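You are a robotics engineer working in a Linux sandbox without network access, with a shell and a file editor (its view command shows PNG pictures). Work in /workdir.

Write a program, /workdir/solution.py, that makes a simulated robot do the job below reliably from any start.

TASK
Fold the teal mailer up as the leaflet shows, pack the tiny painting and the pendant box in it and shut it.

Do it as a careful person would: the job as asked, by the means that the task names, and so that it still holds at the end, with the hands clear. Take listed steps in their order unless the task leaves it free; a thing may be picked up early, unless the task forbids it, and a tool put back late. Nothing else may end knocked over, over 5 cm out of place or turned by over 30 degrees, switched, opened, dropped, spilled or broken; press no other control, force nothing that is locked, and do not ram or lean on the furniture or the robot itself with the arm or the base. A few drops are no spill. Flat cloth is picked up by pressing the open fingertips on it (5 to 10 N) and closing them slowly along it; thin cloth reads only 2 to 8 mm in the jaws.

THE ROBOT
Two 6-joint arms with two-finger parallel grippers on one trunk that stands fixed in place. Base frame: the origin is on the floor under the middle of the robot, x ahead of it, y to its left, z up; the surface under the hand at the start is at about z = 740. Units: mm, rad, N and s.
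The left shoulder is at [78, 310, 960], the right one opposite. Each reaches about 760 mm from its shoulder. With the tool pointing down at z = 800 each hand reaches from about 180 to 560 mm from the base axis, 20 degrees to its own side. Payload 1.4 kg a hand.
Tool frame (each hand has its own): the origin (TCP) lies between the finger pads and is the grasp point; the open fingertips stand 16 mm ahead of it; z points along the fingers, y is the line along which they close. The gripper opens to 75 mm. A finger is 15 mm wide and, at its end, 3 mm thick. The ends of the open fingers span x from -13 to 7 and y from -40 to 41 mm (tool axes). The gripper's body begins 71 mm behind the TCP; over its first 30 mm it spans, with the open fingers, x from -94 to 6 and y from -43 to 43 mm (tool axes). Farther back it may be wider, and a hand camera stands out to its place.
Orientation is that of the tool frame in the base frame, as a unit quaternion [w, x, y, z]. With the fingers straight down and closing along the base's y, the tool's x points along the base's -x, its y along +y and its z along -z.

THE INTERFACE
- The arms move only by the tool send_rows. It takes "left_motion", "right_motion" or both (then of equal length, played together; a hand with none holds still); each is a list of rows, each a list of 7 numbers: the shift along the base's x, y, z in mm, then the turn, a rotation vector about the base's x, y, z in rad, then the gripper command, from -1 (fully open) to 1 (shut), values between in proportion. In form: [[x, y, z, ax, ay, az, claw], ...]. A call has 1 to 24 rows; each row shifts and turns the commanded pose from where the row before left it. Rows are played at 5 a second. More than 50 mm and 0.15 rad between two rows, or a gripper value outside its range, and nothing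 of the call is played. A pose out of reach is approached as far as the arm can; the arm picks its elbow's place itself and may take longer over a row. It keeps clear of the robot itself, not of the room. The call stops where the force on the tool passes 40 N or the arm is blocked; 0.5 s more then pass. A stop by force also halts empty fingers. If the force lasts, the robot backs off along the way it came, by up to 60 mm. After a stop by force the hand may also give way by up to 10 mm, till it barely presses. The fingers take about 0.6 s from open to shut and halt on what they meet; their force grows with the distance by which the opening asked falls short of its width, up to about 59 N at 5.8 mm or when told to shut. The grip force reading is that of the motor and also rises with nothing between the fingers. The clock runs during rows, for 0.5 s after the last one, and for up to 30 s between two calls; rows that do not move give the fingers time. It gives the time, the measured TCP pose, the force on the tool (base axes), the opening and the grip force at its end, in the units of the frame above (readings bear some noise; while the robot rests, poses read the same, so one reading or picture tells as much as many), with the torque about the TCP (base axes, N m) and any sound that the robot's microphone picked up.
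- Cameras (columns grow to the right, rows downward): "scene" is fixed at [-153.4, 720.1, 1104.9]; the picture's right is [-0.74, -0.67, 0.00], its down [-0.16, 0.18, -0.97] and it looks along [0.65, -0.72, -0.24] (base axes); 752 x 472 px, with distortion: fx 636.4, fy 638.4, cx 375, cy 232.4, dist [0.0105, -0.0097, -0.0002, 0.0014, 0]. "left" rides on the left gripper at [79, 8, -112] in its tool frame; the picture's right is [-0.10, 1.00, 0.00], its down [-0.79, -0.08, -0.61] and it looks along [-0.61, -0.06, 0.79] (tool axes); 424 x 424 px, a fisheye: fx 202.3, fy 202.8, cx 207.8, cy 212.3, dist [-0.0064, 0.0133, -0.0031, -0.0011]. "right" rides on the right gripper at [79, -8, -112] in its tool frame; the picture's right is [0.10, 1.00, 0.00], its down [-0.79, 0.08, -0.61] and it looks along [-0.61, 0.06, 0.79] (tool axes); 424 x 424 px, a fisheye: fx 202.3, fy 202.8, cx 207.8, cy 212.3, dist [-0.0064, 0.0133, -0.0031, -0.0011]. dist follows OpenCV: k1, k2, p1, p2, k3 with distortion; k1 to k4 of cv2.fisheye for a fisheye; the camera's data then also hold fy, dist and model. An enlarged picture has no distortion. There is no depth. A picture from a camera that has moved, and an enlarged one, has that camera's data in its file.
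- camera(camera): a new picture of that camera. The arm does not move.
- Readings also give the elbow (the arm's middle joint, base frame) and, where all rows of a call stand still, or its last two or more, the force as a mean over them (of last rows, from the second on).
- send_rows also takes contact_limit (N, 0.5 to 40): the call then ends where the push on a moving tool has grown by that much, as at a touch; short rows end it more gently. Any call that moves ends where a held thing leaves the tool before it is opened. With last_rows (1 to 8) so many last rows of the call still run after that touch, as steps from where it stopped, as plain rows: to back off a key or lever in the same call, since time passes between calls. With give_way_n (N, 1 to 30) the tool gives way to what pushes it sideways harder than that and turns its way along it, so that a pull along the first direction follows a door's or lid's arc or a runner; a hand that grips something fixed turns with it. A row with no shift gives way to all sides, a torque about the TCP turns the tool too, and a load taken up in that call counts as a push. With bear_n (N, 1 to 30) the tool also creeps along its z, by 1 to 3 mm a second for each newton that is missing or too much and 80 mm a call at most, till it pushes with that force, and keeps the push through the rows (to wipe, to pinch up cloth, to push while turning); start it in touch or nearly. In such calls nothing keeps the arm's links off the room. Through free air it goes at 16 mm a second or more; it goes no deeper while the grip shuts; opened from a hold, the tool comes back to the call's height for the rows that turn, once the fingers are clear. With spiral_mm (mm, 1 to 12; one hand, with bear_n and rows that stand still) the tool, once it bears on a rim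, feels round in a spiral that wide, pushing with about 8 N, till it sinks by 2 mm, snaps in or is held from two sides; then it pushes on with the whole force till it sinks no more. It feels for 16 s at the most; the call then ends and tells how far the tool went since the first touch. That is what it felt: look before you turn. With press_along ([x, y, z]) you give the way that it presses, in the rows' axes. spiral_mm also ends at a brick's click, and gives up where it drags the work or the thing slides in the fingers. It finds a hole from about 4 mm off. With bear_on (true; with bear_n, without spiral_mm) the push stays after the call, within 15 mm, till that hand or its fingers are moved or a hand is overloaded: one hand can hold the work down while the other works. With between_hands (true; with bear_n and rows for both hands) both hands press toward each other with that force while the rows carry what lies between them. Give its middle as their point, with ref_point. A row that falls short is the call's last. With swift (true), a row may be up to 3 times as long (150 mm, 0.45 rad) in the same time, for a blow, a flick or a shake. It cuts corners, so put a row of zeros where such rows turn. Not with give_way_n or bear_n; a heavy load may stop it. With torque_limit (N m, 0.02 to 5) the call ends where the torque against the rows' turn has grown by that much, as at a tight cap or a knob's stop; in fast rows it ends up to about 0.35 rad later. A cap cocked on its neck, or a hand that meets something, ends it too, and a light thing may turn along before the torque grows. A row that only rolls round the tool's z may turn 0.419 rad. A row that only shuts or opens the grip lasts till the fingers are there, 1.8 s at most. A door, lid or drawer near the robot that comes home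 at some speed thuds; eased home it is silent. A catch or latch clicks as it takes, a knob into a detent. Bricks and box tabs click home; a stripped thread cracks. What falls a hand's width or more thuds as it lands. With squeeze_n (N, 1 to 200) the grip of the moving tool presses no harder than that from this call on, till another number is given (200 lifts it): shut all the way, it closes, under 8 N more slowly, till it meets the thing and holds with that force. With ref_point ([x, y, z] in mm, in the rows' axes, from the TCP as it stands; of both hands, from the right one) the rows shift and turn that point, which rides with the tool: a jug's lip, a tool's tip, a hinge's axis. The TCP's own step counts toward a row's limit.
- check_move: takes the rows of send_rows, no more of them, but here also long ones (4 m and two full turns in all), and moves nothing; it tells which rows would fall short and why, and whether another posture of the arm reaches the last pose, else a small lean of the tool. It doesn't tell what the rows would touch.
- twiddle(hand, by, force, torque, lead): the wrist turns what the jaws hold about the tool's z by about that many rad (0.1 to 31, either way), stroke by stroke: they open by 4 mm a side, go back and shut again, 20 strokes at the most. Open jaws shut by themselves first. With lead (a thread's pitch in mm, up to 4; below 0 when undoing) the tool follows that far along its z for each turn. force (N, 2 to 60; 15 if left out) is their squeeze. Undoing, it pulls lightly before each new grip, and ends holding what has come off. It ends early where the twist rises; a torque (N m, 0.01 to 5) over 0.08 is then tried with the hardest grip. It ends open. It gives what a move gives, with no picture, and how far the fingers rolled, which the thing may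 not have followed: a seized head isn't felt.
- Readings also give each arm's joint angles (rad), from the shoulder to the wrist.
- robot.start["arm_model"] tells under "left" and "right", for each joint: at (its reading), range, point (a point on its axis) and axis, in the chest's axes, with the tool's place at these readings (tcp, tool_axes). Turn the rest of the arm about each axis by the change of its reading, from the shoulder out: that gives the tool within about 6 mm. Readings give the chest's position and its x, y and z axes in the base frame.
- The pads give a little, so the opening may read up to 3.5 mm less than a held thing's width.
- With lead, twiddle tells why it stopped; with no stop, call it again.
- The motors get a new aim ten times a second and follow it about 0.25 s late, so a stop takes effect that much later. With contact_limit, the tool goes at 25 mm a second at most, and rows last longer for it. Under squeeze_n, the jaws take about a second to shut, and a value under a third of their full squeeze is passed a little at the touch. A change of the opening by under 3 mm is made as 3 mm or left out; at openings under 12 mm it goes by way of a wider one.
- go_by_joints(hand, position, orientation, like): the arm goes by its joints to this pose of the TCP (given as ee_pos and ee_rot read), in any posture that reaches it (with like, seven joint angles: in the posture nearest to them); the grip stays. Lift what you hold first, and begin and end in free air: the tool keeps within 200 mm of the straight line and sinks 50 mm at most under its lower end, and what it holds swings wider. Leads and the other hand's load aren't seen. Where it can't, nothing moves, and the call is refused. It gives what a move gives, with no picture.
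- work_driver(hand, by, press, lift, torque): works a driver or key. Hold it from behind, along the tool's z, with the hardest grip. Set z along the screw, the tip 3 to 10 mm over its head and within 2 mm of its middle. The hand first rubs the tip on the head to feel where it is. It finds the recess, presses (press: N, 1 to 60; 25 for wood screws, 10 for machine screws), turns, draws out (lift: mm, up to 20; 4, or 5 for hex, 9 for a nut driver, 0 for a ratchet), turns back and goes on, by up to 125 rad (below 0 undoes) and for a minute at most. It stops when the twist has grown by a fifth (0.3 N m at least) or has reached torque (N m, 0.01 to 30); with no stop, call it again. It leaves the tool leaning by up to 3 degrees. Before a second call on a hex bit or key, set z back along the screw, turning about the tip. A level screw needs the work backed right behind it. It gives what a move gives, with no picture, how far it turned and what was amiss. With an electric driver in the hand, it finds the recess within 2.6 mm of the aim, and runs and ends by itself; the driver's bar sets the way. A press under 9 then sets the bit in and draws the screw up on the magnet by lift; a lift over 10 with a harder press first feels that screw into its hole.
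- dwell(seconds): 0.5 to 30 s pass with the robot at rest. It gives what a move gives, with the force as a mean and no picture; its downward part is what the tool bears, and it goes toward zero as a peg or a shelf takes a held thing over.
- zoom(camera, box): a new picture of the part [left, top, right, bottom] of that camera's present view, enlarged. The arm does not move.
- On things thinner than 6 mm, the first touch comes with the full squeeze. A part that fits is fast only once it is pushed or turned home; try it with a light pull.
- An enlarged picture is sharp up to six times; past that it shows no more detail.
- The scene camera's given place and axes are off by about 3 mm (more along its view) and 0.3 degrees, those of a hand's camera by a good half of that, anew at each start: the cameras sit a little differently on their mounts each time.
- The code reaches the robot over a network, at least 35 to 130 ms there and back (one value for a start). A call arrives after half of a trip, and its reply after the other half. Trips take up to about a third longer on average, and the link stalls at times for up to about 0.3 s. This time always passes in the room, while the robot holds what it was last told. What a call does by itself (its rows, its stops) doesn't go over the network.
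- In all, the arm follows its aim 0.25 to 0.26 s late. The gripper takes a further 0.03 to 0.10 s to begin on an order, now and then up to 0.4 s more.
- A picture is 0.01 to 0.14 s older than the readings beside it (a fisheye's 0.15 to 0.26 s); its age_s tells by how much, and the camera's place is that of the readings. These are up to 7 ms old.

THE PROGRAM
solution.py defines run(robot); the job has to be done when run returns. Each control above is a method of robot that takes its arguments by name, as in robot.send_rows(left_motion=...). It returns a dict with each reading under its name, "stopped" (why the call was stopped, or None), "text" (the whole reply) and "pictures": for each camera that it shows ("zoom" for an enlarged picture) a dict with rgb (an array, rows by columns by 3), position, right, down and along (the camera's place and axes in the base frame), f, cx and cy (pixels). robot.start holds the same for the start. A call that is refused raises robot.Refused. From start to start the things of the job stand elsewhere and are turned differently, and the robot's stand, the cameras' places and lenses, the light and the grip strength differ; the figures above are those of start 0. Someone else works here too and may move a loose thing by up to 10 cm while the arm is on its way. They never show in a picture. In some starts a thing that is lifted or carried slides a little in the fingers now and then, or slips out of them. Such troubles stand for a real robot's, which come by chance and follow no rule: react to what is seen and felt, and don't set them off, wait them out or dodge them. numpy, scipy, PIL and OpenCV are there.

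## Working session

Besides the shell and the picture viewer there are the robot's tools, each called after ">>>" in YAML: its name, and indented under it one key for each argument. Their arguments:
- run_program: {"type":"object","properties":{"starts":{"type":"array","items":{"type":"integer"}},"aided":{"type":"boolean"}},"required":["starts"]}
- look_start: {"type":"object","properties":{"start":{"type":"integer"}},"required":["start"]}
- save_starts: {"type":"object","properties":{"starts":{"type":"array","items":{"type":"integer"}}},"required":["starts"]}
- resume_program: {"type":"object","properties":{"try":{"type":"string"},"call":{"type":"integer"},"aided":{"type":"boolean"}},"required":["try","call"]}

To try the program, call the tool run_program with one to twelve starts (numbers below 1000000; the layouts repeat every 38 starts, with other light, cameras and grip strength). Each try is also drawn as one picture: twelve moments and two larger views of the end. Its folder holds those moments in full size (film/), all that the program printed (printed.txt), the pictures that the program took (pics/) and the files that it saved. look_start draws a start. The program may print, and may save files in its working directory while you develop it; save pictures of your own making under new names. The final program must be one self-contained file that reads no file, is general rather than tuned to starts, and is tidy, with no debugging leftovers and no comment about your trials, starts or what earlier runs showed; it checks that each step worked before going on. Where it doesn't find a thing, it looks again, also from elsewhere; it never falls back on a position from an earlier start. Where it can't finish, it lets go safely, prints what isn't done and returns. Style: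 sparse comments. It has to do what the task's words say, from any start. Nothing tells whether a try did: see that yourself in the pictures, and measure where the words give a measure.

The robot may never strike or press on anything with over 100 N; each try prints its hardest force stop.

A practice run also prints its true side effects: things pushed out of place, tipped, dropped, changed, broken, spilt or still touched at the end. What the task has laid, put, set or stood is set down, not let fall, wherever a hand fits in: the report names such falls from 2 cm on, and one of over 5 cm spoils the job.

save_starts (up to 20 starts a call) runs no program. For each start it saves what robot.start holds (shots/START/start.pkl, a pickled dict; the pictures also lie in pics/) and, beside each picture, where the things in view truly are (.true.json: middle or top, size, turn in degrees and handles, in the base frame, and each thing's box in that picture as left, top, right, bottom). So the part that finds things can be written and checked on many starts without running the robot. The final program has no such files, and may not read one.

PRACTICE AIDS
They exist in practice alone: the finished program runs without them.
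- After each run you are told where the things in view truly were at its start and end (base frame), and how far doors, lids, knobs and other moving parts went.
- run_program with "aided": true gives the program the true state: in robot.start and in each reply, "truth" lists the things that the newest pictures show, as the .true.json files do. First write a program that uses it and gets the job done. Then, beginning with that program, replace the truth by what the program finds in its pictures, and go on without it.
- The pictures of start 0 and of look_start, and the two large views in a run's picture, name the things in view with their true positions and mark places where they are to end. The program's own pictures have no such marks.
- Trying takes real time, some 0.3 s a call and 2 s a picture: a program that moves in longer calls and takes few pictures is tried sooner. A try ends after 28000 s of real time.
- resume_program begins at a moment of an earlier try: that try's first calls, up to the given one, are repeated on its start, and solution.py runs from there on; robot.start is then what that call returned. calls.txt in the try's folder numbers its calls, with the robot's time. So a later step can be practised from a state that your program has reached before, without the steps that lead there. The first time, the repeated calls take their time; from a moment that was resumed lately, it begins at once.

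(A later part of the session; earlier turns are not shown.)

```bash
cd /workdir && cat dev/steps.py
```

```text
from lab import *
OTHER={'left':'right','right':'left'}
HAND={1:'right',-1:'left'}
def mir(s): return (lambda u,v,z=0: np.array([s*u,v,z],float)),(lambda horn,az=0,tilt=0: pose(horn,az,tilt) if s>0 else pose(180-horn,180-az,tilt))
def hold(L,h,p,R,w=0,F=9,z=110):
    L.swing(h,(p[0],p[1],z),R,w); L.go(h,(p[0],p[1],18),R,w,n=5); L.go(h,(p[0],p[1],5),R,w,F=(0,0,-F),n=4,tag='hold')
def unhold(L,h,z=110):
    p=L.at(h); R=L.B.T@L.b.arm[h].goal()[1]; L.go(h,(p[0],p[1],z),R,L.b.arm[h].w)
def flick(L,h,R,F=6):
    b=L.b; o=OTHER[h]; n=V; e=270.3*V; side=np.sign(R[:,1]@n); w=75; R=rv(np.radians(5)*np.cross(Z,n))@R
    L.swing(h,e+9*n+40*Z,R,w,side=side); L.go(h,e+9*n+12*Z,R,w,side=side,n=3)
    L.go(h,e+8*n,R,w,-.7*Z,side,n=3); L.go(h,e,R,w,-2*n-.5*Z,side,n=3)
    F0=b.arm[o].force
    b.play({h:b.line(h,*L.wp(h,e,R,w,-.7*F*n-.5*Z,side),n=3),o:b.line(o,F=F0+L.B@n*F*.35,n=3)}); L.show(h,'edge'); L.show(o)
    P=[]
    for z in [.3,.6,1,1.5,2,3,4.5,7,10,14,19,25,*range(32,113,8)]:
        v=np.interp(z,[0,12,32,52,72,83,93,102,112],[270.3,269.8,267.3,262.5,255.8,251.8,245.8,239,230]); t=np.radians(z*.18); d=n*np.cos(t)+Z*np.sin(t)
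        P.append(L.wp(h,(0,v,z),R,w,-F*min(1,.7+z/60)*d,side))
    b.play({h:P}); L.show(h,'flick'); L.look('held',(0,150,50))
    p=L.at(h); b.play({h:b.line(h,*L.wp(h,p+8*n+8*Z,R,w,side=side),n=3),o:b.line(o,F=F0,n=3)})
    L.go(h,e+20*n+p[2]*Z,R,w,side=side,n=3); L.look('free',(0,150,50),follow=True)
def both(L,goals,**kw):
    b=L.b; P={h:b.line(h,*L.wp(h,*g),**kw) for h,g in goals.items()}; n=max(map(len,P.values())); kw['n']=n
    b.play({h:b.line(h,*L.wp(h,*g),**kw) for h,g in goals.items()})
def lean_for(h,tips,R,want=0.2):
    for t in range(0,60,4):
        d=np.mean(tips,0)-[60,300*SIDE[h],0]; Q=pose(0,np.degrees(np.arctan2(-d[1],-d[0])),t)@pose(0).T
        if all(ik(h,p-Q@r@[0,0,16],Q@r)[1]>want for p,r in zip(tips,R)): break
    return Q
def drag(L,spots,c,yaw,F=2,sq=3,horn=90):
    b=L.b; c0,y0=L.c[:2].copy(),L.yaw; yaw=y0+(yaw-y0+180)%360-180; n=int(max(np.linalg.norm(c-c0)/10,abs(yaw-y0)/3))+1
    S={h:np.array([*spots[h],0.]) for h in HANDS}; N={h:unit(S[h]-S[OTHER[h]]) for h in HANDS}
    T=[(np.array([*(c0+(c-c0)*t),740]),Rz(y0+(yaw-y0)*t)) for t in np.arange(n+1)/n]
    Q={h:lean_for(h,[o+B@(S[h]+10*N[h])+z*Z for o,B in T for z in(0,70)],[B@pose(horn) for o,B in T for z in(0,70)]) for h in HANDS}
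    def wp(h,i,out,z,F=np.zeros(3)):
        o,B=T[i]; R=Q[h]@B@pose(horn); return o+B@(S[h]+out*N[h])+z*Z-R@[0,0,16],R,0,F
    def go(i,out,z,f,sq,n):
        G={h:wp(h,i,out,z,-f*Z-sq*T[i][1]@N[h]) for h in HANDS}; n=max(len(b.line(h,*G[h],n=n)) for h in HANDS); b.play({h:b.line(h,*G[h],n=n) for h in HANDS})
    b.play({h:b.arcline(h,*wp(h,0,16,60)[:3]) for h in HANDS}); go(0,16,12,0,0,3); go(0,15,0,F/2,0,3); go(0,3,0,F,sq,4)
    b.play({h:[wp(h,i,3,0,-F*Z-sq*T[i][1]@N[h]+F*unit(wp(h,i,3,0)[0]-wp(h,i-1,3,0)[0])) for i in range(1,n+1)] for h in HANDS})
    L.place(c,yaw); L.show('left','dragged'); L.show('right','dragged')
    go(n,16,5,0,0,2); go(n,16,60,0,0,2)
    L.peek('left','dragged',True)
V=np.array([0,1.,0]); U=np.array([1.,0,0])
def path(L,h,pts,R,w=0,side=0,step=12,tag=''):
    b=L.b; P=[]; st=None
    for i,p in enumerate(pts):
        P+=b.line(h,*L.wp(h,p,R[i] if isinstance(R,list) else R,w[i] if isinstance(w,list) else w,side=side),step=step,start=st); st=P[-1]
    ok=b.play({h:P}); L.show(h,tag); return ok
def about(n,r,a,off,u=0,hinge=54):
    """point at radius r on a wall bent by a (outward direction n), off outside it"""
    d=n*np.cos(np.radians(a))+Z*np.sin(np.radians(a)); m=n*np.sin(np.radians(a))-Z*np.cos(np.radians(a))
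    return hinge*n+1.5*Z+r*d+off*m+u*U
def back_wall(L,s):
    """s=+1: lid to the robot's right (yaw 180)"""
    h,o=HAND[s],HAND[-s]; b=L.b; X,O=mir(s)
    hold(L,o,X(0,-20),O(180,-85,55),F=10,z=60)
    flick(L,h,O(180))
    R=O(180,90,55); R2=O(180,90,68)
    L.go(h,X(0,295,25),R,0); L.go(h,X(0,290,7),R,0,n=3); L.go(h,X(0,255,7),R,0,n=3)
    path(L,h,[X(0,245,35),X(0,225,80),X(0,195,118),X(0,165,105)],[R,R2,R2,R2],step=20); L.look('lid up',(0,100,50))
    path(L,h,[X(0,128,42),about(V,74,24,4)],R2,step=20); L.look('in',(0,100,50))
    A=np.arange(28,147,6); Rs=[O(180,90,np.interp(a,[30,140],[68,15])) for a in A]
    P=[about(V,np.interp(a,[28,60],[74,52]),a,4) for a in A]
    path(L,h,P[:6],Rs[:6],step=20); L.look('58'); path(L,h,P[6:12],Rs[6:12],step=20); L.look('94')
    path(L,h,P[12:],Rs[12:],tag='over'); L.look('over')
    L.go(h,about(V,52,146,4),Rs[-1],0,F=(0,-3,-4),n=4); L.look('pressed'); b.take(L.robot.dwell(seconds=15))
    path(L,h,P[:3:-3]+[X(0,140,35),X(0,230,50)],Rs[:3:-3]+[R,R],step=25); L.look('back done',(0,60,80),follow=True)
def turned(c,axis,deg,p,R):
    Q=rv(np.radians(deg)*np.asarray(axis,float)); return c+Q@(p-c),Q@R
def front_wall(L,s):
    h,o=HAND[s],HAND[-s]; b=L.b; X,O=mir(s)
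    unhold(L,o,60); Ro=O(180,-90,55); L.go(o,X(-30,-150,40),Ro,0)
    p=box.spot(L.A,'tuck',0,270.3-28); R=O(180,0,35)
    L.go(h,X(40,200,240),O(180,40,40),60); L.go(h,p+X(40,0,60),R,60); L.go(h,p,R,60,n=4); L.go(h,p,R,0,n=3,squeeze_n=25,tag='pinch')
    G=[turned(54*V,U,-a,p,R) for a in np.arange(0,25,3)]
    path(L,h,[g[0] for g in G],[g[1] for g in G],tag='tilt'); L.look('tilted')
    L.go(o,X(-30,-135,6),Ro,0,n=3); L.go(o,X(-30,-101,3),Ro,0,n=4)
    path(L,h,[g[0] for g in G[:2:-1]],[g[1] for g in G[:2:-1]]); p,R=G[3]
    L.go(h,p,R,60,n=3); L.go(h,p+X(40,0,60),R,60); L.go(h,X(190,40,240),O(180,0,35),0); L.look('let go')
    L.go(h,X(170,10,130),O(180,-5,35),0)
    hold(L,h,X(5,12),O(180,-5,35),z=70,F=16); L.look('held')
    A=np.arange(8,143,4); N=lambda a:about(-V,47,a,0)-about(-V,47,a,1); F0=b.arm[h].force; g=b.arm[h].goal()
    P=[about(-V,47,a,4,-25*s) for a in A]; F=[N(a)*np.interp(a,[8,25,125,140],[1.5,3,2.5,5]) for a in A]
    for sl in(slice(0,14),slice(14,24),slice(24,None)):
        b.play({o:[L.wp(o,p,Ro,0,f) for p,f in zip(P[sl],F[sl])],h:[(*g,0,F0-L.B@V*f[1]*.5) for f in F[sl]]}); L.show(o,'over'); L.show(h); L.look('over')
    b.take(L.robot.dwell(seconds=15))
    b.play({o:[L.wp(o,p,Ro,0) for p in P[:10:-4]+[X(-25,-110,60)]],h:[(*g,0,F0)]}); L.go(o,X(0,-230,120),O(180,-90,30),0); unhold(L,h,100); L.look('front done',follow=True)
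def grip_front(L,h,u,R):
    p=box.spot(L.A,'front',u,-54-32)
    L.go(h,p+45*Z,R,40); L.go(h,p,R,40,n=4); L.go(h,p,R,0,n=3,squeeze_n=45,tag='grip'); return p
def turn(L,s,c):
    h=HAND[s]; b=L.b; X,O=mir(s); R=O(180,0,40); p=grip_front(L,h,35*s,R)
    c0,y0=L.c[:2].copy(),L.yaw; dy=(-90-y0+180)%360-180; P=[]
    for t in np.arange(1,25)/24: L.place(c0+(c-c0)*t,y0+dy*t); P.append(L.wp(h,p+3*Z,R))
    b.play({h:P}); L.look('turned')
def upright(L,s,F=6):
    """hand s grips the front wall and holds it upright"""
    X,O=mir(s); L.go(HAND[s],X(35,-54,33),O(180,0,40),0,F=(0,0,-F),n=3,tag='upright'); L.look('upright',follow=True)
def ears(L,s):
    h=HAND[s]; b=L.b; X,O=mir(s)
    for sv,az in((1,(5,-40)),(-1,(-45,-15))):
        A=np.arange(-15,150,8); hinge=X(85,sv*(54 if sv<0 else 58),20); Rs=[O(z+90,z,55) for z in np.interp(A,[0,135],az)]
        P=[hinge+34*X(np.cos(a),-sv*np.sin(a))+6*X(np.sin(a),sv*np.cos(a)) for a in np.radians(A)]
        L.go(h,P[0]+X(70,0,45),Rs[0],0); L.go(h,P[0],Rs[0],0,n=3)
        path(L,h,P,Rs,tag='ear'); L.look('ear'); b.take(L.robot.dwell(seconds=10))
        path(L,h,P[:8:-3]+[P[8]+X(60,0,30)],Rs[:8:-3]+[Rs[8]]); L.look('ear done',follow=True)
def lean2(s,out,front): return pose(0,90-90*s,out)@pose(0).T@pose(90,-90,front)
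def side_up(L,s,v0=-15):
    h,o=HAND[s],HAND[-s]; b=L.b; X,O=mir(s); g=b.arm[o].goal(); F0=b.arm[o].force
    R=lean2(s,50,10); L.go(h,X(245,v0,70),R,0); L.go(h,X(240,v0,14),R,0,n=3)
    b.move(o,g[0]+45*Z,F=np.zeros(3),n=4); L.look('lifted')
    L.go(h,X(190,v0,16),R,0,n=3)
    A=np.arange(20,93,6); P=[about(s*U,102,a,5,hinge=88.3)+v0*V for a in A]; Rs=[lean2(s,np.interp(a,[20,90],[50,40]),np.interp(a,[20,70],[10,35])) for a in A]
    b.play({o:b.line(o,g[0],F=F0,n=4),h:b.line(h,*L.wp(h,P[0],Rs[0]),n=4)}); L.look('side 20')
    path(L,h,P[:7],Rs[:7],tag='56'); L.look('side 56'); path(L,h,P[7:],Rs[7:],tag='92'); L.look('side 92')
def side_roll(L,s,v0=-10):
    h,o=HAND[s],HAND[-s]; b=L.b; X,O=mir(s)
    def at(r,z,al,w,F=(0,0)):
        R=lean2(s,al,35); return L.wp(h,X(r,v0,z),R,w,X(F[0],0,F[1]),side=np.sign(R[:,1]@X(-1,0)))
    B=np.radians(np.arange(0,91,7.5))
    P=[at(85-40*np.sin(a)+4*np.cos(a),60+40*np.cos(a)+4*np.sin(a),40-19*a/1.57,min(52,a*80),(-2*np.cos(a),-2*np.sin(a))) for a in B]
    b.play({h:P[:7]}); L.show(h,'45'); L.look('roll 45'); b.play({h:P[7:]}); L.show(h,'90'); L.look('roll 90')
def straddle(L,s,r,z,al,w,F=(0,0),v0=-10):
    X,O=mir(s); R=lean2(s,al,35); return L.wp(HAND[s],X(r,v0,z),R,w,X(F[0],0,F[1]),side=np.sign(R[:,1]@X(-1,0)))
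def through(L,s,keys,step=8,tag='',**kw):
    h=HAND[s]; P=[]; st=None
    for k in keys:
        g=straddle(L,s,*k); P+=L.b.line(h,*g,step=step,start=st); st=P[-1]
    L.b.play({h:P},**kw); L.show(h,tag); L.look(tag)
def side_back(L,s):
    L.b.take(L.robot.dwell(seconds=4)); through(L,s,[(65,100,30,52),(150,125,40,52)],20,'back off')
def side_down(L,s):
    L.look('',follow=True)
    through(L,s,[(165,125,40,52),(165,88,40,52)],25,'ready')
    through(L,s,[(120,92,40,52),(85,90,35,52),(60,78,30,52,(0,-.5)),(45,64,21,52,(0,-1))],tag='90')
    through(L,s,[(47,55,17,50,(0,-1))],3,'100'); through(L,s,[(48,46,13,49,(0,-1))],3,'110'); through(L,s,[(52,20,0,42,(0,-1))],5,'down')
def release(L,h,d):
    p=L.at(h); R=L.B.T@L.b.arm[h].goal()[1]; L.go(h,p,R,30,n=3); L.go(h,p+d,R,30)
def brace(L,s):
    h=HAND[s]; b=L.b; X,O=mir(s); R=O(180,0,62)
    L.go(h,X(170,50,100),R,75); L.go(h,X(150,50,66),R,75); L.go(h,X(84,50,63),R,75,n=5,tag='in'); L.look('in')
    L.go(h,X(81,16,62),R,75,F=(0,-1.5,0),n=6,tag='upright'); L.look('upright')
    L.go(h,X(81,16,52),R,75,F=(0,-1.5,-8),n=4,tag='braced'); L.look('braced'); L.peek(h)
def latch(L,s,v0=-10):
    h=HAND[s]; b=L.b; X,O=mir(s); R=lean2(s,0,35)
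    L.go(h,X(83,v0,20),R,14,n=4); L.look('14'); L.go(h,X(85,v0,20),R,0,n=3,squeeze_n=30,tag='pinch'); L.look('pinched'); L.peek(h)
    L.go(h,X(80,v0,20),R,30,n=3,tag='open'); L.look('open')
def take_front(L,s):
    X,O=mir(s); L.look('free',follow=True); L.go(HAND[s],X(100,-70,130),O(180,0,40),40); L.A={'front':81}|L.A; grip_front(L,HAND[s],35*s,O(180,0,40)); upright(L,s)
def leave_front(L,s):
    X,O=mir(s); release(L,HAND[s],X(40,0,70)); L.go(HAND[s],X(200,-60,130),O(180,0,40),0)
def root(L,s):
    through(L,s,[(50,22,0,44),(50,50,10,44),(62,62,25,34),(73,64,35,22)],6,'root')
    through(L,s,[(73,56,35,22,(0,-6))],2,'press'); L.b.take(L.robot.dwell(seconds=6)); L.look('pressed')
    through(L,s,[(62,50,20,32,(0,-1)),(56,36,8,38,(0,-1)),(60,20,0,34,(0,-1))],5,'down')
def soft_leave(L,s):
    h=HAND[s]; o=HAND[-s]; X,O=mir(s); b=L.b
    b.move(o,F=L.B@[0,-1,-4],n=3); L.show(o); p,R=b.arm[h].pose(); b.move(h,p,F=np.zeros(3),n=3); L.show(h); L.look('relaxed')
    b.move(h,w=20,n=4); L.look('opened'); b.move(h,p+60*Z,w=20); L.go(h,X(200,-70,150),O(180,0,40),0); L.look('left')
def latch2(L,s,v0=-10):
    h=HAND[s]; b=L.b; X,O=mir(s); R=lean2(s,0,35)
    L.go(h,X(81,v0,20),R,18,n=3); L.look('18'); R=lean2(s,6,35)
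    L.go(h,X(79,v0,10),R,22,n=3,tag='low'); L.look('low')
    L.go(h,X(85,v0,10),R,0,n=8,squeeze_n=7,tag='light'); L.look('light'); log(b.r[h+'_grasp_force'])
    L.go(h,X(85,v0,10),R,0,n=4,squeeze_n=14,tag='14'); L.look('14 N'); log(b.r[h+'_grasp_force'])
    L.go(h,X(85,v0,10),R,0,n=4,squeeze_n=22,tag='22'); L.look('22 N'); log(b.r[h+'_grasp_force'])
    L.go(h,X(85,v0,9),R,0,F=(0,0,-12),n=5,tag='drag'); L.look('drag')
    L.go(h,X(85,v0,8),R,0,F=(0,0,-22),n=5,tag='drag'); L.look('drag')
    L.go(h,X(85,v0,8),R,0,n=4); L.go(h,X(80,v0,14),R,30,n=4,tag='open'); L.look('open')
def latch3(L,s,v0=-10):
    h=HAND[s]; o=HAND[-s]; b=L.b; X,O=mir(s); R=lean2(s,0,35)
    L.go(h,X(81,v0,20),R,18,n=3); L.look('18'); R=lean2(s,6,35)
    L.go(h,X(79,v0,10),R,22,n=3,tag='low'); L.look('low')
    L.go(h,X(82,v0,12),lean2(s,0,35),36,n=3); L.go(h,X(82,v0-20,90),lean2(s,0,35),36,n=3); L.look('one away',follow=True)
    L.go(o,X(-82,16,66),mir(-s)[1](180,0,62),75,n=3); L.go(o,X(-82,46,66),mir(-s)[1](180,0,62),75,n=3); L.go(o,X(-190,46,100),mir(-s)[1](180,0,62),75,n=3); L.look('both away',follow=True)
    R=pose(90,-90,25); L.go(h,X(84,-5,85),R,0,n=3); L.go(h,X(84,-5,66),R,0,n=3); L.peek(h)
    for f in(4,9,14): L.go(h,X(84,-5,61),R,0,F=(0,0,-f),n=3,tag='press'); L.look('press %d'%f)
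    L.go(h,X(84,-5,90),R,0,n=4); L.look('up',follow=True)
    L.go(h,X(84,-10,90),R,30,n=3); L.go(h,X(84,-10,10),lean2(s,-3,30),30,n=3); L.go(h,X(85,-10,10),lean2(s,-3,30),0,n=6,squeeze_n=15,tag='pinch'); L.look('pinch')
    L.go(h,X(84,-10,12),lean2(s,-3,30),30,n=3); L.go(h,X(84,-20,100),lean2(s,0,30),30,n=3); L.look('end',follow=True)
def close_up(L,h,P,half=35):
    p,R=L.b.arm[h].pose(); L.truth(hand_zoom(L.b,h,R.T@(L.W(P)-p),half),'close')
def seat(L,s):
    h=HAND[s]; o=HAND[-s]; b=L.b; X,O=mir(s); Xo,Oo=mir(-s); R=lean2(s,-3,28); Ro=Oo(180,15,55)
    L.go(o,Xo(190,120,110),Ro,0); L.go(o,Xo(55,85,80),Ro,0)
    L.go(h,X(84,2,90),R,26,n=3); L.go(h,X(84,2,8),R,26,n=3); L.go(h,X(84,2,4),R,26,F=(0,0,-6),n=3,tag='hold'); L.look('hold')
    for v in(68,62,57): L.go(o,Xo(55,v,80),Ro,0,n=3,tag='push'); L.look('push')
    L.go(h,X(85,2,8),R,26,n=3); L.look('lifted'); L.go(h,X(85,2,8),R,0,n=6,squeeze_n=4,tag='pinch'); L.look('pinch'); log(b.r['text'][-200:])
    L.go(h,X(85,2,4),R,0,F=(0,0,-6),n=4,tag='drag'); L.look('drag')
    L.go(h,X(85,2,6),R,26,n=6,tag='open'); L.look('open')
    L.go(o,Xo(55,90,80),Ro,0,n=3); L.look('free')
def brace2(L,s):
    h=HAND[s]; b=L.b; X,O=mir(s); R=O(180,0,62)
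    L.go(h,X(170,0,110),R,75); L.go(h,X(78,2,76),R,75,n=3); L.go(h,X(78,2,62),R,75,F=(0,0,-5),n=4,tag='on'); L.look('on')
    L.go(h,X(78,0,57),R,56,F=(0,0,-6),n=6,tag='56'); L.look('56')
    L.go(h,X(78,0,53),R,36,F=(0,0,-7),n=6,tag='36'); L.look('36',follow=True)
def latch4(L,s,v0=-10):
    h=HAND[s]; b=L.b; X,O=mir(s); R=lean2(s,-2,35)
    through(L,s,[(55,6,-2,42,(0,-2))],4,'floor'); through(L,s,[(62,6,-2,30,(0,-1))],3,'closing',squeeze_n=40)
    L.go(h,X(85,v0,6),R,0,F=(0,0,-1),n=8,tag='pinch'); L.look('pinch')
    L.go(h,X(85,v0,6),R,0,n=4,squeeze_n=4,tag='light'); L.look('light')
    L.go(h,X(85,v0,8),R,24,n=4,tag='open'); L.look('open')
    L.go(h,X(85,v0-20,90),R,24,n=4); L.look('out')
def press_strip(L,s):
    h=HAND[s]; b=L.b; X,O=mir(s); L.look('',follow=True)
    R=pose(90,-90,25); L.go(h,X(84,-5,85),R,0,n=3); L.go(h,X(84,-5,66),R,0,n=3)
    for f in(3,10,18): L.go(h,X(84,-5,62),R,0,F=(0,0,-f),n=3,tag='press'); L.look('press %d'%f)
    L.go(h,X(84,-5,90),R,0,n=4); L.look('up',follow=True)
def unbrace(L,s):
    h=HAND[s]; X,O=mir(s); R=O(180,0,62); L.go(h,X(78,0,54),R,36,n=3); L.go(h,X(80,-3,72),R,36,n=3); L.go(h,X(150,-20,120),O(180,0,45),36); L.look('unbraced',follow=True)
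def inspect(L,s):
    h,o=HAND[s],HAND[-s]; X,O=mir(s); Oo=mir(-s)[1]; L.go(h,X(200,-60,140),O(180,0,30),30)
    L.go(o,X(-150,-40,150),Oo(180,0,30),75); L.go(o,X(-10,-30,120),Oo(180,0,10),75); L.go(o,X(20,-28,75),Oo(180,0,10),75); close_up(L,o,X(80,-28,4),30)
def press2(L,s):
    h=HAND[s]; b=L.b; X,O=mir(s); R=O(180,-15,55)
    L.go(h,X(95,-20,100),R,0); L.go(h,X(73,-5,72),R,0,n=3)
    for f in(5,12): L.go(h,X(73,-5,61),R,0,F=(0,0,-f),n=4,tag='press'); L.look('press %d'%f)
    L.go(h,X(73,-5,64),R,0,n=3); L.go(h,X(90,-20,100),R,0,n=3); L.look('up',follow=True)
def hold_wall(L,s):
    h=HAND[s]; X,O=mir(s); R=lean2(s,0,35); p=X(85,-8,25)
    L.go(h,X(85,-30,95),R,34); L.go(h,X(85,-8,50),R,34,n=3); L.go(h,p,R,34,n=3); L.go(h,p,R,0,n=4,squeeze_n=30,tag='hold'); L.go(h,p,R,0,F=(0,0,-6),n=3); L.look('held',follow=True); return p,R
def side_up2(L,s,p,Ro,v0=-15):
    h,o=HAND[s],HAND[-s]; b=L.b; X,O=mir(s)
    R=lean2(s,50,10); L.go(h,X(245,v0,70),R,0); L.go(h,X(240,v0,14),R,0,n=3)
    G=[turned(X(-90,0,0),-s*V,a,p,Ro) for a in(0,3,6,9,12)]
    b.play({o:[L.wp(o,*g,0,(0,0,-2)) for g in G]}); L.look('lifted')
    L.go(h,X(190,v0,16),R,0,n=3)
    A=np.arange(20,93,6); P=[about(s*U,102,a,5,hinge=88.3)+v0*V for a in A]; Rs=[lean2(s,np.interp(a,[20,90],[50,40]),np.interp(a,[20,70],[10,35])) for a in A]
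    b.play({o:[L.wp(o,*g,0,(0,0,-6)) for g in G[::-1]],h:b.line(h,*L.wp(h,P[0],Rs[0]),n=5)}); L.look('side 20',follow=True)
    path(L,h,P,Rs,tag='92'); L.look('side 92')
def side_rest(L,s):
    through(L,s,[(47,55,17,50,(0,-1))],3,'100'); through(L,s,[(48,46,13,49,(0,-1))],3,'110'); through(L,s,[(52,20,0,42,(0,-1))],5,'down')
def let_wall(L,s):
    h=HAND[s]; b=L.b; X,O=mir(s); p,R=b.arm[h].pose(); b.move(h,p,n=3); b.move(h,w=30,n=4); L.go(h,X(85,-30,95),lean2(s,0,35),30); L.go(h,X(170,-60,130),O(180,0,40),30); L.look('let go',follow=True)
def on_lid(l,lam,off=0,u=0):
    """point l along the lid (leaning in by lam), off outside it"""
    a=np.radians(lam); return np.array([u,54-l*np.sin(a)+off*np.cos(a),60.5+l*np.cos(a)+off*np.sin(a)])
def lid_back(L,s,to=-38):
    h=HAND[s]; b=L.b; X,O=mir(s); R=pose(90,-90,58)
    L.go(h,X(120,-60,150),pose(90,-90,40),0); L.go(h,X(25,5,140),R,0)
    path(L,h,[on_lid(82,a,-3,20*s) for a in np.arange(15,to-1,-6)],R,tag='lid back'); L.look('lid back'); b.take(L.robot.dwell(seconds=5))
    L.go(h,X(25,5,140),R,0); L.go(h,X(200,-40,150),lean2(s,30,20),0); L.look('lid free',follow=True)
def roll(L,s,v0=-10):
    h=HAND[s]; b=L.b; B=np.radians(np.arange(0,91,7.5))
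    P=[straddle(L,s,85-38*np.sin(a)+4*np.cos(a),60+38*np.cos(a)+4*np.sin(a),40-19*a/1.57,min(66,a*100),(-1.5*np.cos(a),-1.5*np.sin(a))) for a in B]
    b.play({h:P}); L.show(h,'90'); L.look('roll 90')
    through(L,s,[(47,60,19,52,(0,-1))],3,'95')
def frame(z,horn):
    z=unit(z); x=-unit(horn); return np.stack([x,np.cross(z,x),z],1)
def tuck_pose(s,lam,tau,k=0,r=20,u=56):
    a=np.radians(lam+tau); t=np.array([0,-np.sin(a),np.cos(a)]); k=np.radians(k)
    return on_lid(104.5,lam)+r*t+s*u*U,frame(-s*U*np.cos(k)-t*np.sin(k),t*np.cos(k)-s*U*np.sin(k))
def wing_pose(s,lam,phi,k=25,d=26,l=66):
    a,f,k=np.radians([lam,phi,k]); e=np.array([0,-np.sin(a),np.cos(a)]); m=np.array([0,-np.cos(a),-np.sin(a)]); t=s*U*np.cos(f)+m*np.sin(f)
    return on_lid(l,lam,u=77*s)+d*t,frame(-e*np.cos(k)-t*np.sin(k),e*np.sin(k)-t*np.cos(k))
```

```bash
cd /workdir && cat dev/box.py dev/kin.py dev/cam.py dev/model.py dev/track.py dev/harness.py dry2.py res.sh last.sh; ls runs/056_start5 runs/056_start5/pics | head -60
```

```text
import numpy as np
from scipy.spatial.transform import Rotation as Rot
def arc(c,r,a0,a1,n): return [(c[0]+r*np.cos(a),c[1]+r*np.sin(a)) for a in np.radians(np.linspace(a0,a1,n))]
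def sym(P): return P+[(-u,v) for u,v in P[::-1]]
# name: parent, point on the hinge, outward direction, outline
PANELS={'base':(None,(0,0),(0,0),sym([(88.3,-54),(88.3,54)])),
 'front':('base',(0,-54),(0,-1),sym([(85,-113),(85,-54)])),
 'back':('base',(0,54),(0,1),sym([(85,54),(85,113)])),
 'lid':('back',(0,113),(0,1),sym([(77.5,113),(77.5,217.5)])),
 'tuck':('lid',(0,217.5),(0,1),sym([(72.5,217.5)]+arc((50.5,248.3),22,0,90,4)))}
for s,n in((1,'R'),(-1,'L')):
    m=lambda P:[(s*u,v) for u,v in P]
    ear=[(85,57.3),(131.7,57.3),(134.7,60.5),(134.7,95.2),(110,109.3),(85,111)]
    PANELS['fear'+n]=('front',(s*85,0),(s,0),m([(u,-v) for u,v in ear]))
    PANELS['bear'+n]=('back',(s*85,0),(s,0),m(ear))
    PANELS['outer'+n]=('base',(s*88.3,0),(s,0),m([(88.3,-55),(147.3,-55),(147.3,55),(88.3,55)]))
    PANELS['top'+n]=('outer'+n,(s*147.3,0),(s,0),m([(147.3,-51.5),(154,-51.5),(154,51.5),(147.3,51.5)]))
    PANELS['inner'+n]=('top'+n,(s*154,0),(s,0),m([(154,-51.5),(211,-48),(211,48),(154,51.5)]))
    PANELS['wing'+n]=('lid',(s*77,0),(s,0),m([(77,114.5),(96.7,124.3),(108.3,135),(118.3,147.7),(126,160.7),(126,193.3),(77,210.7)]))
TRUE={'front wall':'front','back wall':'back','lid':'lid','tuck flap':'tuck'}
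for w,n in(('right','R'),('left','L')):
    TRUE.update({w+' front ear':'fear'+n,w+' back ear':'bear'+n,w+' outer wall':'outer'+n,w+' wall top':'top'+n,w+' inner wall':'inner'+n,w+' lid wing':'wing'+n})
def frames(A):
    T={}
    for n,(par,pt,d,_) in PANELS.items():
        if par is None: T[n]=(np.eye(3),np.zeros(3)); continue
        R=Rot.from_rotvec(np.radians(A.get(n,0))*np.array([d[1],-d[0],0.])).as_matrix(); o=np.array([*pt,1.5]); R0,t0=T[par]
        T[n]=(R0@R,R0@(o-R@o)+t0)
    return T
def spot(A,name,u,v,z=1.5):
    R,t=frames(A)[name]; return R@[u,v,z]+t
import numpy as np
LIM=np.array([[-2.583,3.019],[-1.536,2.059],[0.035,3.054],[-1.536,1.536],[0.035,3.107],[-2.059,2.059]])
SIDE={'left':1.,'right':-1.}
def rx(a): c,s=np.cos(a),np.sin(a); return np.array([[1,0,0],[0,c,-s],[0,s,c]])
def ry(a): c,s=np.cos(a),np.sin(a); return np.array([[c,0,s],[0,1,0],[-s,0,c]])
def rz(a): c,s=np.cos(a),np.sin(a); return np.array([[c,-s,0],[s,c,0],[0,0,1]])
DOWN=np.diag([-1.,1,-1])
def chain(h,q):
    s=SIDE[h]; R=rz(-s*q[0]); sh=np.array([60,300*s,960.])+R@[20,0,0]
    R=R@ry(q[1]); el=sh+R@[0,0,264]
    R=R@ry(q[2]-np.pi/2); w4=el+R@[245,0,60]
    R4=R@ry(q[3]-np.pi/2); W=w4+R4@[0,0,-74]
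    R=R4@rx(s*(q[4]-np.pi/2))@rz(s*q[5])@DOWN
    return sh,el,w4,W,R4,W+R@[44,0,166.3],R
def fk(h,q): return chain(h,q)[-2:]
def ik(h,p,R):
    """joint angles and the smallest margin to a limit (rad; negative: out of reach)"""
    s=SIDE[h]; W=np.asarray(p,float)-R@[44,0,166.3]-[60,300*s,960]
    a=np.arctan2(W[1],W[0]); M=rz(-a)@R@DOWN; z=M[:,2]
    roll=-np.arcsin(np.clip(z[1],-1,1)); pitch=np.arctan2(z[0],z[2])
    N=(ry(pitch)@rx(roll)).T@M; spin=np.arctan2(N[1,0],N[0,0])
    x=np.hypot(W[0],W[1])-20+74*np.sin(pitch); zz=W[2]+74*np.cos(pitch)
    L1,L2=264.,np.hypot(245,60); d=np.hypot(x,zz); c=(d*d-L1*L1-L2*L2)/(2*L1*L2)
    e=np.arccos(np.clip(c,-1,1)); q2=np.arctan2(x,zz)-np.arctan2(L2*np.sin(e),L1+L2*np.cos(e))
    q3=e+np.arctan2(60,245); q=np.array([-s*a,q2,q3,pitch+np.pi-q2-q3,np.pi/2+s*roll,s*spin])
    m=min(np.min(q-LIM[:,0]),np.min(LIM[:,1]-q),(L1+L2-d)/100)
    return q,m
def joints(r,h): return np.delete(np.array(r[h+'_joint angles'],float),2)
import numpy as np, cv2, json
from PIL import Image
def load(path):
    p=json.load(open(path.replace('.png','.json')))
    p={k:(np.array(v) if isinstance(v,list) else v) for k,v in p.items()}
    p['rgb']=np.array(Image.open(path).convert('RGB')); return p
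def camR(p):
    R=np.stack([p['right'],p['down'],p['along']],1).astype(float)
    u,_,vt=np.linalg.svd(R); return u@vt
def lens(p,X):
    """camera-frame points -> pixels"""
    X=np.asarray(X,float); x,y,z=X[...,0],X[...,1],X[...,2]
    fx=p['f']; fy=p.get('fy',fx); m=p.get('model')
    if m=='fisheye':
        r=np.hypot(x,y)+1e-12; t=np.arctan2(r,z); k=p['dist']; t2=t*t
        s=t*(1+t2*(k[0]+t2*(k[1]+t2*(k[2]+t2*k[3]))))/r
        a,b=x*s,y*s
    else:
        z=np.maximum(z,1e-6); a,b=x/z,y/z
        if m=='radial':
            k1,k2,p1,p2,k3=p['dist']; r2=np.minimum(a*a+b*b,2.0); s=1+r2*(k1+r2*(k2+r2*k3))
            a,b=a*s+2*p1*a*b+p2*(r2+2*a*a), b*s+p1*(r2+2*b*b)+2*p2*a*b
    return np.stack([fx*a+p['cx'],fy*b+p['cy']],-1)
def project(p,P):
    return lens(p,(np.asarray(P,float)-p['position'])@camR(p))
def rectify(p,c,yaw,ur,vr,res,z=743.):
    u=np.arange(ur[0],ur[1],res); v=np.arange(vr[1],vr[0],-res); U,V=np.meshgrid(u,v)
    a=np.radians(yaw); P=np.stack([c[0]+U*np.cos(a)-V*np.sin(a),c[1]+U*np.sin(a)+V*np.cos(a),np.full_like(U,z)],-1)
    q=project(p,P).astype(np.float32)
    return cv2.remap(p['rgb'],q[...,0],q[...,1],cv2.INTER_CUBIC)
import numpy as np
def arc(c,r,a0,a1,n): return [(c[0]+r*np.cos(a),c[1]+r*np.sin(a)) for a in np.radians(np.linspace(a0,a1,n))]
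HALF_OUTLINE=(arc((0,-113),10.5,90,0,5)+[(85.5,-113),(85.5,-111),(110,-109.3),(134.7,-95.2),(134.7,-60.5),(131.7,-57.3)],
  [(134.7,-55),(148,-55),(148,-51.5),(211,-48),(211,48),(148,51.5),(148,55),(134.7,55)],
  [(131.7,57.3),(134.7,60.5),(134.7,95.2),(110,109.3),(90,110.7)],
  [(86,117.8),(96.7,124.3),(108.3,135),(118.3,147.7),(126,160.7),(126,193.3),(77.5,210.7),(77.5,217.5),(72.5,217.5)]+arc((50.5,248.3),22,0,90,7)+[(0,270.3)])
def outline(step=4.):
    P,N=[],[]
    for poly in HALF_OUTLINE:
        poly=np.array(poly,float)
        for a,b in zip(poly[:-1],poly[1:]):
            L=np.linalg.norm(b-a); t=(b-a)/L
            if L<6 and np.abs(t).max()>0.995: continue
            n=max(1,int(L/step))
            for k in (np.arange(n)+.5)/n:
                p=a+k*(b-a)
                if p[0]>210 and 16<abs(p[1])<41: continue
                for s in(1,-1): P.append([s*p[0],p[1],1.5]); N.append([s*t[1],-t[0],0])
    return np.array(P),np.array(N)
import numpy as np, cv2
from scipy.ndimage import map_coordinates
from scipy.optimize import least_squares
from scipy.spatial.transform import Rotation as Rot
from cam import *; import model, kin
def rv(v): return Rot.from_rotvec(np.asarray(v,float)).as_matrix()
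def tealness(rgb):
    f=rgb.astype(np.float32); s=0.65*f[...,1]+0.35*f[...,2]-0.85*f[...,0]
    return np.maximum(s,0)
def hand_mask(p,h,width):
    """pixels hidden by the gripper"""
    s=kin.SIDE[h]; m=np.zeros(p['rgb'].shape[:2],np.uint8)
    Rc=np.array([[-0.10*s,0.995,0],[-0.79,-0.08*s,-0.61],[-0.61,-0.06*s,0.79]]).T; c=np.array([79,8*s,-112.])
    w=width/2
    parts=[[(x,sy*(w+y),z) for x,y,z in [(9,-2,18),(9,6,18),(-9,-2,18),(-9,6,18),(10,-2,-70),(10,30,-70),(10,30,-50),(-95,-2,-60),(-95,30,-60)]] for sy in(1,-1)]
    parts.append([(x,y,z) for x in(12,-100) for y in(-w-32,w+32,-52,52) for z in(-62,-100)])
    parts.append([(x,y,z) for x in(-10,-80) for y in(-36,36) for z in(-90,-200)])
    for P in parts:
        P=np.array(P,float); P=np.concatenate([P]+[(P[:,None]*t+P[None]*(1-t)).reshape(-1,3) for t in(.25,.5)])
        cv2.fillConvexPoly(m,cv2.convexHull(lens(p,(P-c)@Rc).astype(np.int32)),1)
    yy,xx=np.indices(m.shape); m[np.hypot(xx-p['cx'],yy-p['cy'])>216]=1
    return m
def find_edges(S,mask,q,n,rad):
    t=np.arange(-rad-3,rad+3.01,0.5); X=q[:,None]+t[None,:,None]*n[:,None]
    v=map_coordinates(S,[X[...,1],X[...,0]],order=1,cval=0)
    bad=map_coordinates(mask,[X[...,1],X[...,0]],order=0,cval=1)>0
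    inn=(v[:,0:-12]+v[:,1:-11]+v[:,2:-10])/3; out=(v[:,10:-2]+v[:,11:-1]+v[:,12:])/3
    tt=t[6:-6]; ok=(inn>12)&(out<0.3*inn)&~bad[:,:-12]&~bad[:,12:]&~bad[:,6:-6]
    sc=np.where(ok,(v[:,4:-8]-v[:,8:-4])/(inn+5)*(1-0.3*np.abs(tt)/rad),0)
    k=sc.argmax(1); i=np.arange(len(q)); good=sc[i,k]>0.3
    seg=v[i[:,None],k[:,None]+np.arange(13)]; a=inn[i,k][:,None]; b=out[i,k][:,None]
    fr=np.clip((seg[:,2:11]-b)/(a-b+1e-6),0,1.15).sum(1)*0.5
    return tt[k]-2.25+fr,good
def fit_cam(p,mask,P,N,R0,c0,radii=(25,16,10,6,4,3)):
    S=cv2.GaussianBlur(tealness(p['rgb']),(0,0),0.6); R,c=R0,c0
    for rad in radii:
        q=lens(p,(P-c)@R); tg=lens(p,(P+np.cross([0,0,1],N)-c)@R)-q; n=np.stack([tg[:,1],-tg[:,0]],1); n/=np.linalg.norm(n,axis=1)[:,None]
        n*=np.sign(((lens(p,(P+N-c)@R)-q)*n).sum(1))[:,None]
        d,g=find_edges(S,mask,q,n,rad)
        if g.sum()<20: return None
        tq=(q+d[:,None]*n)[g]; nn=n[g]; PP=P[g]
        f=lambda x: np.r_[((lens(p,(PP-c0-x[3:])@(rv(x[:3])@R0))-tq)*nn).sum(1),x[:3]/0.1*rad/3,x[3:]/20*rad/3]
        sol=least_squares(f,np.r_[Rot.from_matrix(R@R0.T).as_rotvec(),c-c0],loss='cauchy',f_scale=max(0.5,rad/5),x_scale=[.01]*3+[2]*3)
        R=rv(sol.x[:3])@R0; c=c0+sol.x[3:]
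    res=sol.fun[:-6]
    return R,c,(PP,tq,nn,res)
"""record every call; on resume replay the recorded ones so that the program's state is rebuilt"""
import pickle, json, os, traceback, numpy as np
def read(folder):
    out=[]
    with open(os.path.join(folder,'rec.pkl'),'rb') as f:
        while True:
            try: out.append(pickle.load(f))
            except Exception: return out
class End(BaseException): pass
class Rec:
    def __init__(s,robot,old=None,upto=0,path='rec.pkl'):
        s._r=robot; s._old=old; s._upto=upto; s.n=0; s._f=open(path,'wb') if path else None
        s.start=old[0][2] if old else robot.start; s.Refused=getattr(robot,'Refused',RuntimeError); s._warned=False
        s.last=s.start; s._dump(('start',{},s.start))
    def _dump(s,e):
        if s._f: pickle.dump(e,s._f); s._f.flush()
    def __getattr__(s,name):
        def call(**kw):
            s.n+=1
            if s.n<=s._upto:
                nm,k0,r=s._old[s.n]
                if nm!=name: raise RuntimeError('replay differs at %d: %s vs %s'%(s.n,nm,name))
                same=set(k0)==set(kw) and all(np.shape(k0[k])==np.shape(kw[k]) and (k0[k]==kw[k] if isinstance(kw[k],str) else np.allclose(k0[k],kw[k],atol=0.05)) for k in kw)
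                if not same and not s._warned: s._warned=True; print('replay args differ from call',s.n)
            elif s._r is None: raise End()
            else: r=getattr(s._r,name)(**kw)
            s._dump((name,kw,r)); s.last=r; return r
        return call
def wrap(run):
    def go(robot):
        old,upto=None,0
        if robot.start['time']>0.01:
            c=json.load(open('/workdir/dev/resume.json')); old=read('/workdir/runs/'+c['try']); upto=c['call']
        try: run(Rec(robot,old,upto))
        except SystemExit: pass
        except Exception: print(' | '.join(l.strip()[-90:] for l in traceback.format_exc().splitlines() if l.strip().startswith('File') or not l.startswith(' '))[-700:])
    return go
def offline(run,name,upto=None):
    old=read('/workdir/runs/'+name)
    try: run(Rec(None,old,upto or len(old)-1,None))
    except End: pass
"""replay the resume point (dev/resume.json), then go on with an ideal robot: reach check"""
import sys,os,json; sys.path.insert(0,'/workdir/dev'); sys.path.insert(0,'/workdir')
import numpy as np, harness, motion, kin, solution, traceback
from dry import Dry
c=json.load(open('/workdir/dev/resume.json')); old=harness.read('/workdir/runs/'+c['try']); n=c['call']
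d=Dry(5); last=[e[2] for e in old[:n+1] if 'left_ee_pos' in e[2]][-1]; d.r=dict(last,truth=[],stopped=None,text='')
bots=[]; init=motion.Bot.__init__
def keep(s,r): init(s,r); bots.append(s)
motion.Bot.__init__=keep
def send_rows(**kw):
    d.r=dict(d.r)
    for h,a in bots[0].arm.items(): d.r[h+'_joint angles']=np.insert(a.aim,2,0); d.r[h+'_gripper_width']=a.w
    d.t+=.5+.2*max(len(kw.get(h+'_motion',[])) for h in kin.SIDE); return d.r
d.send_rows=send_rows
os.makedirs('/tmp/dry',exist_ok=True); os.chdir('/tmp/dry'); rec=harness.Rec(d,old,n,None)
try: solution.main(rec); print('ok',rec.n,'calls',round(d.t),'s')
except Exception: print('call',rec.n,[l.strip()[-60:] for l in traceback.format_exc().splitlines() if 'steps' in l and 'File' in l][-2:],traceback.format_exc().splitlines()[-1])
#!/bin/bash
echo "{\"try\":\"$1\",\"call\":$2}" > /workdir/dev/resume.json
#!/bin/bash
# last.sh [first call]: log of the newest run, without plain moves
d=$(ls -dt /workdir/runs/* | head -1); echo $d; cat $d/printed.txt | tail -12
awk -v n=${1:-0} '$1>=n || $1 !~ /^[0-9]+$/' $d/log.txt | grep -v '^[0-9]*  [lr] \[' | cut -c1-170
runs/056_start5:
calls.txt
film
film.png
log.txt
pics
printed.txt
rec.pkl
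snaps.pkl
solution.py

runs/056_start5/pics:
279_zoom.json
279_zoom.png
281_zoom.json
281_zoom.png
283_zoom.json
283_zoom.png
285_zoom.json
285_zoom.png
287_zoom.json
287_zoom.png
290_zoom.json
290_zoom.png
292_zoom.json
292_zoom.png
295_zoom.json
295_zoom.png
297_zoom.json
297_zoom.png
299_zoom.json
299_zoom.png
301_zoom.json
301_zoom.png
303_zoom.json
303_zoom.png
308_zoom.json
308_zoom.png
313_zoom.json
313_zoom.png
315_zoom.json
315_zoom.png
318_zoom.json
318_zoom.png
```

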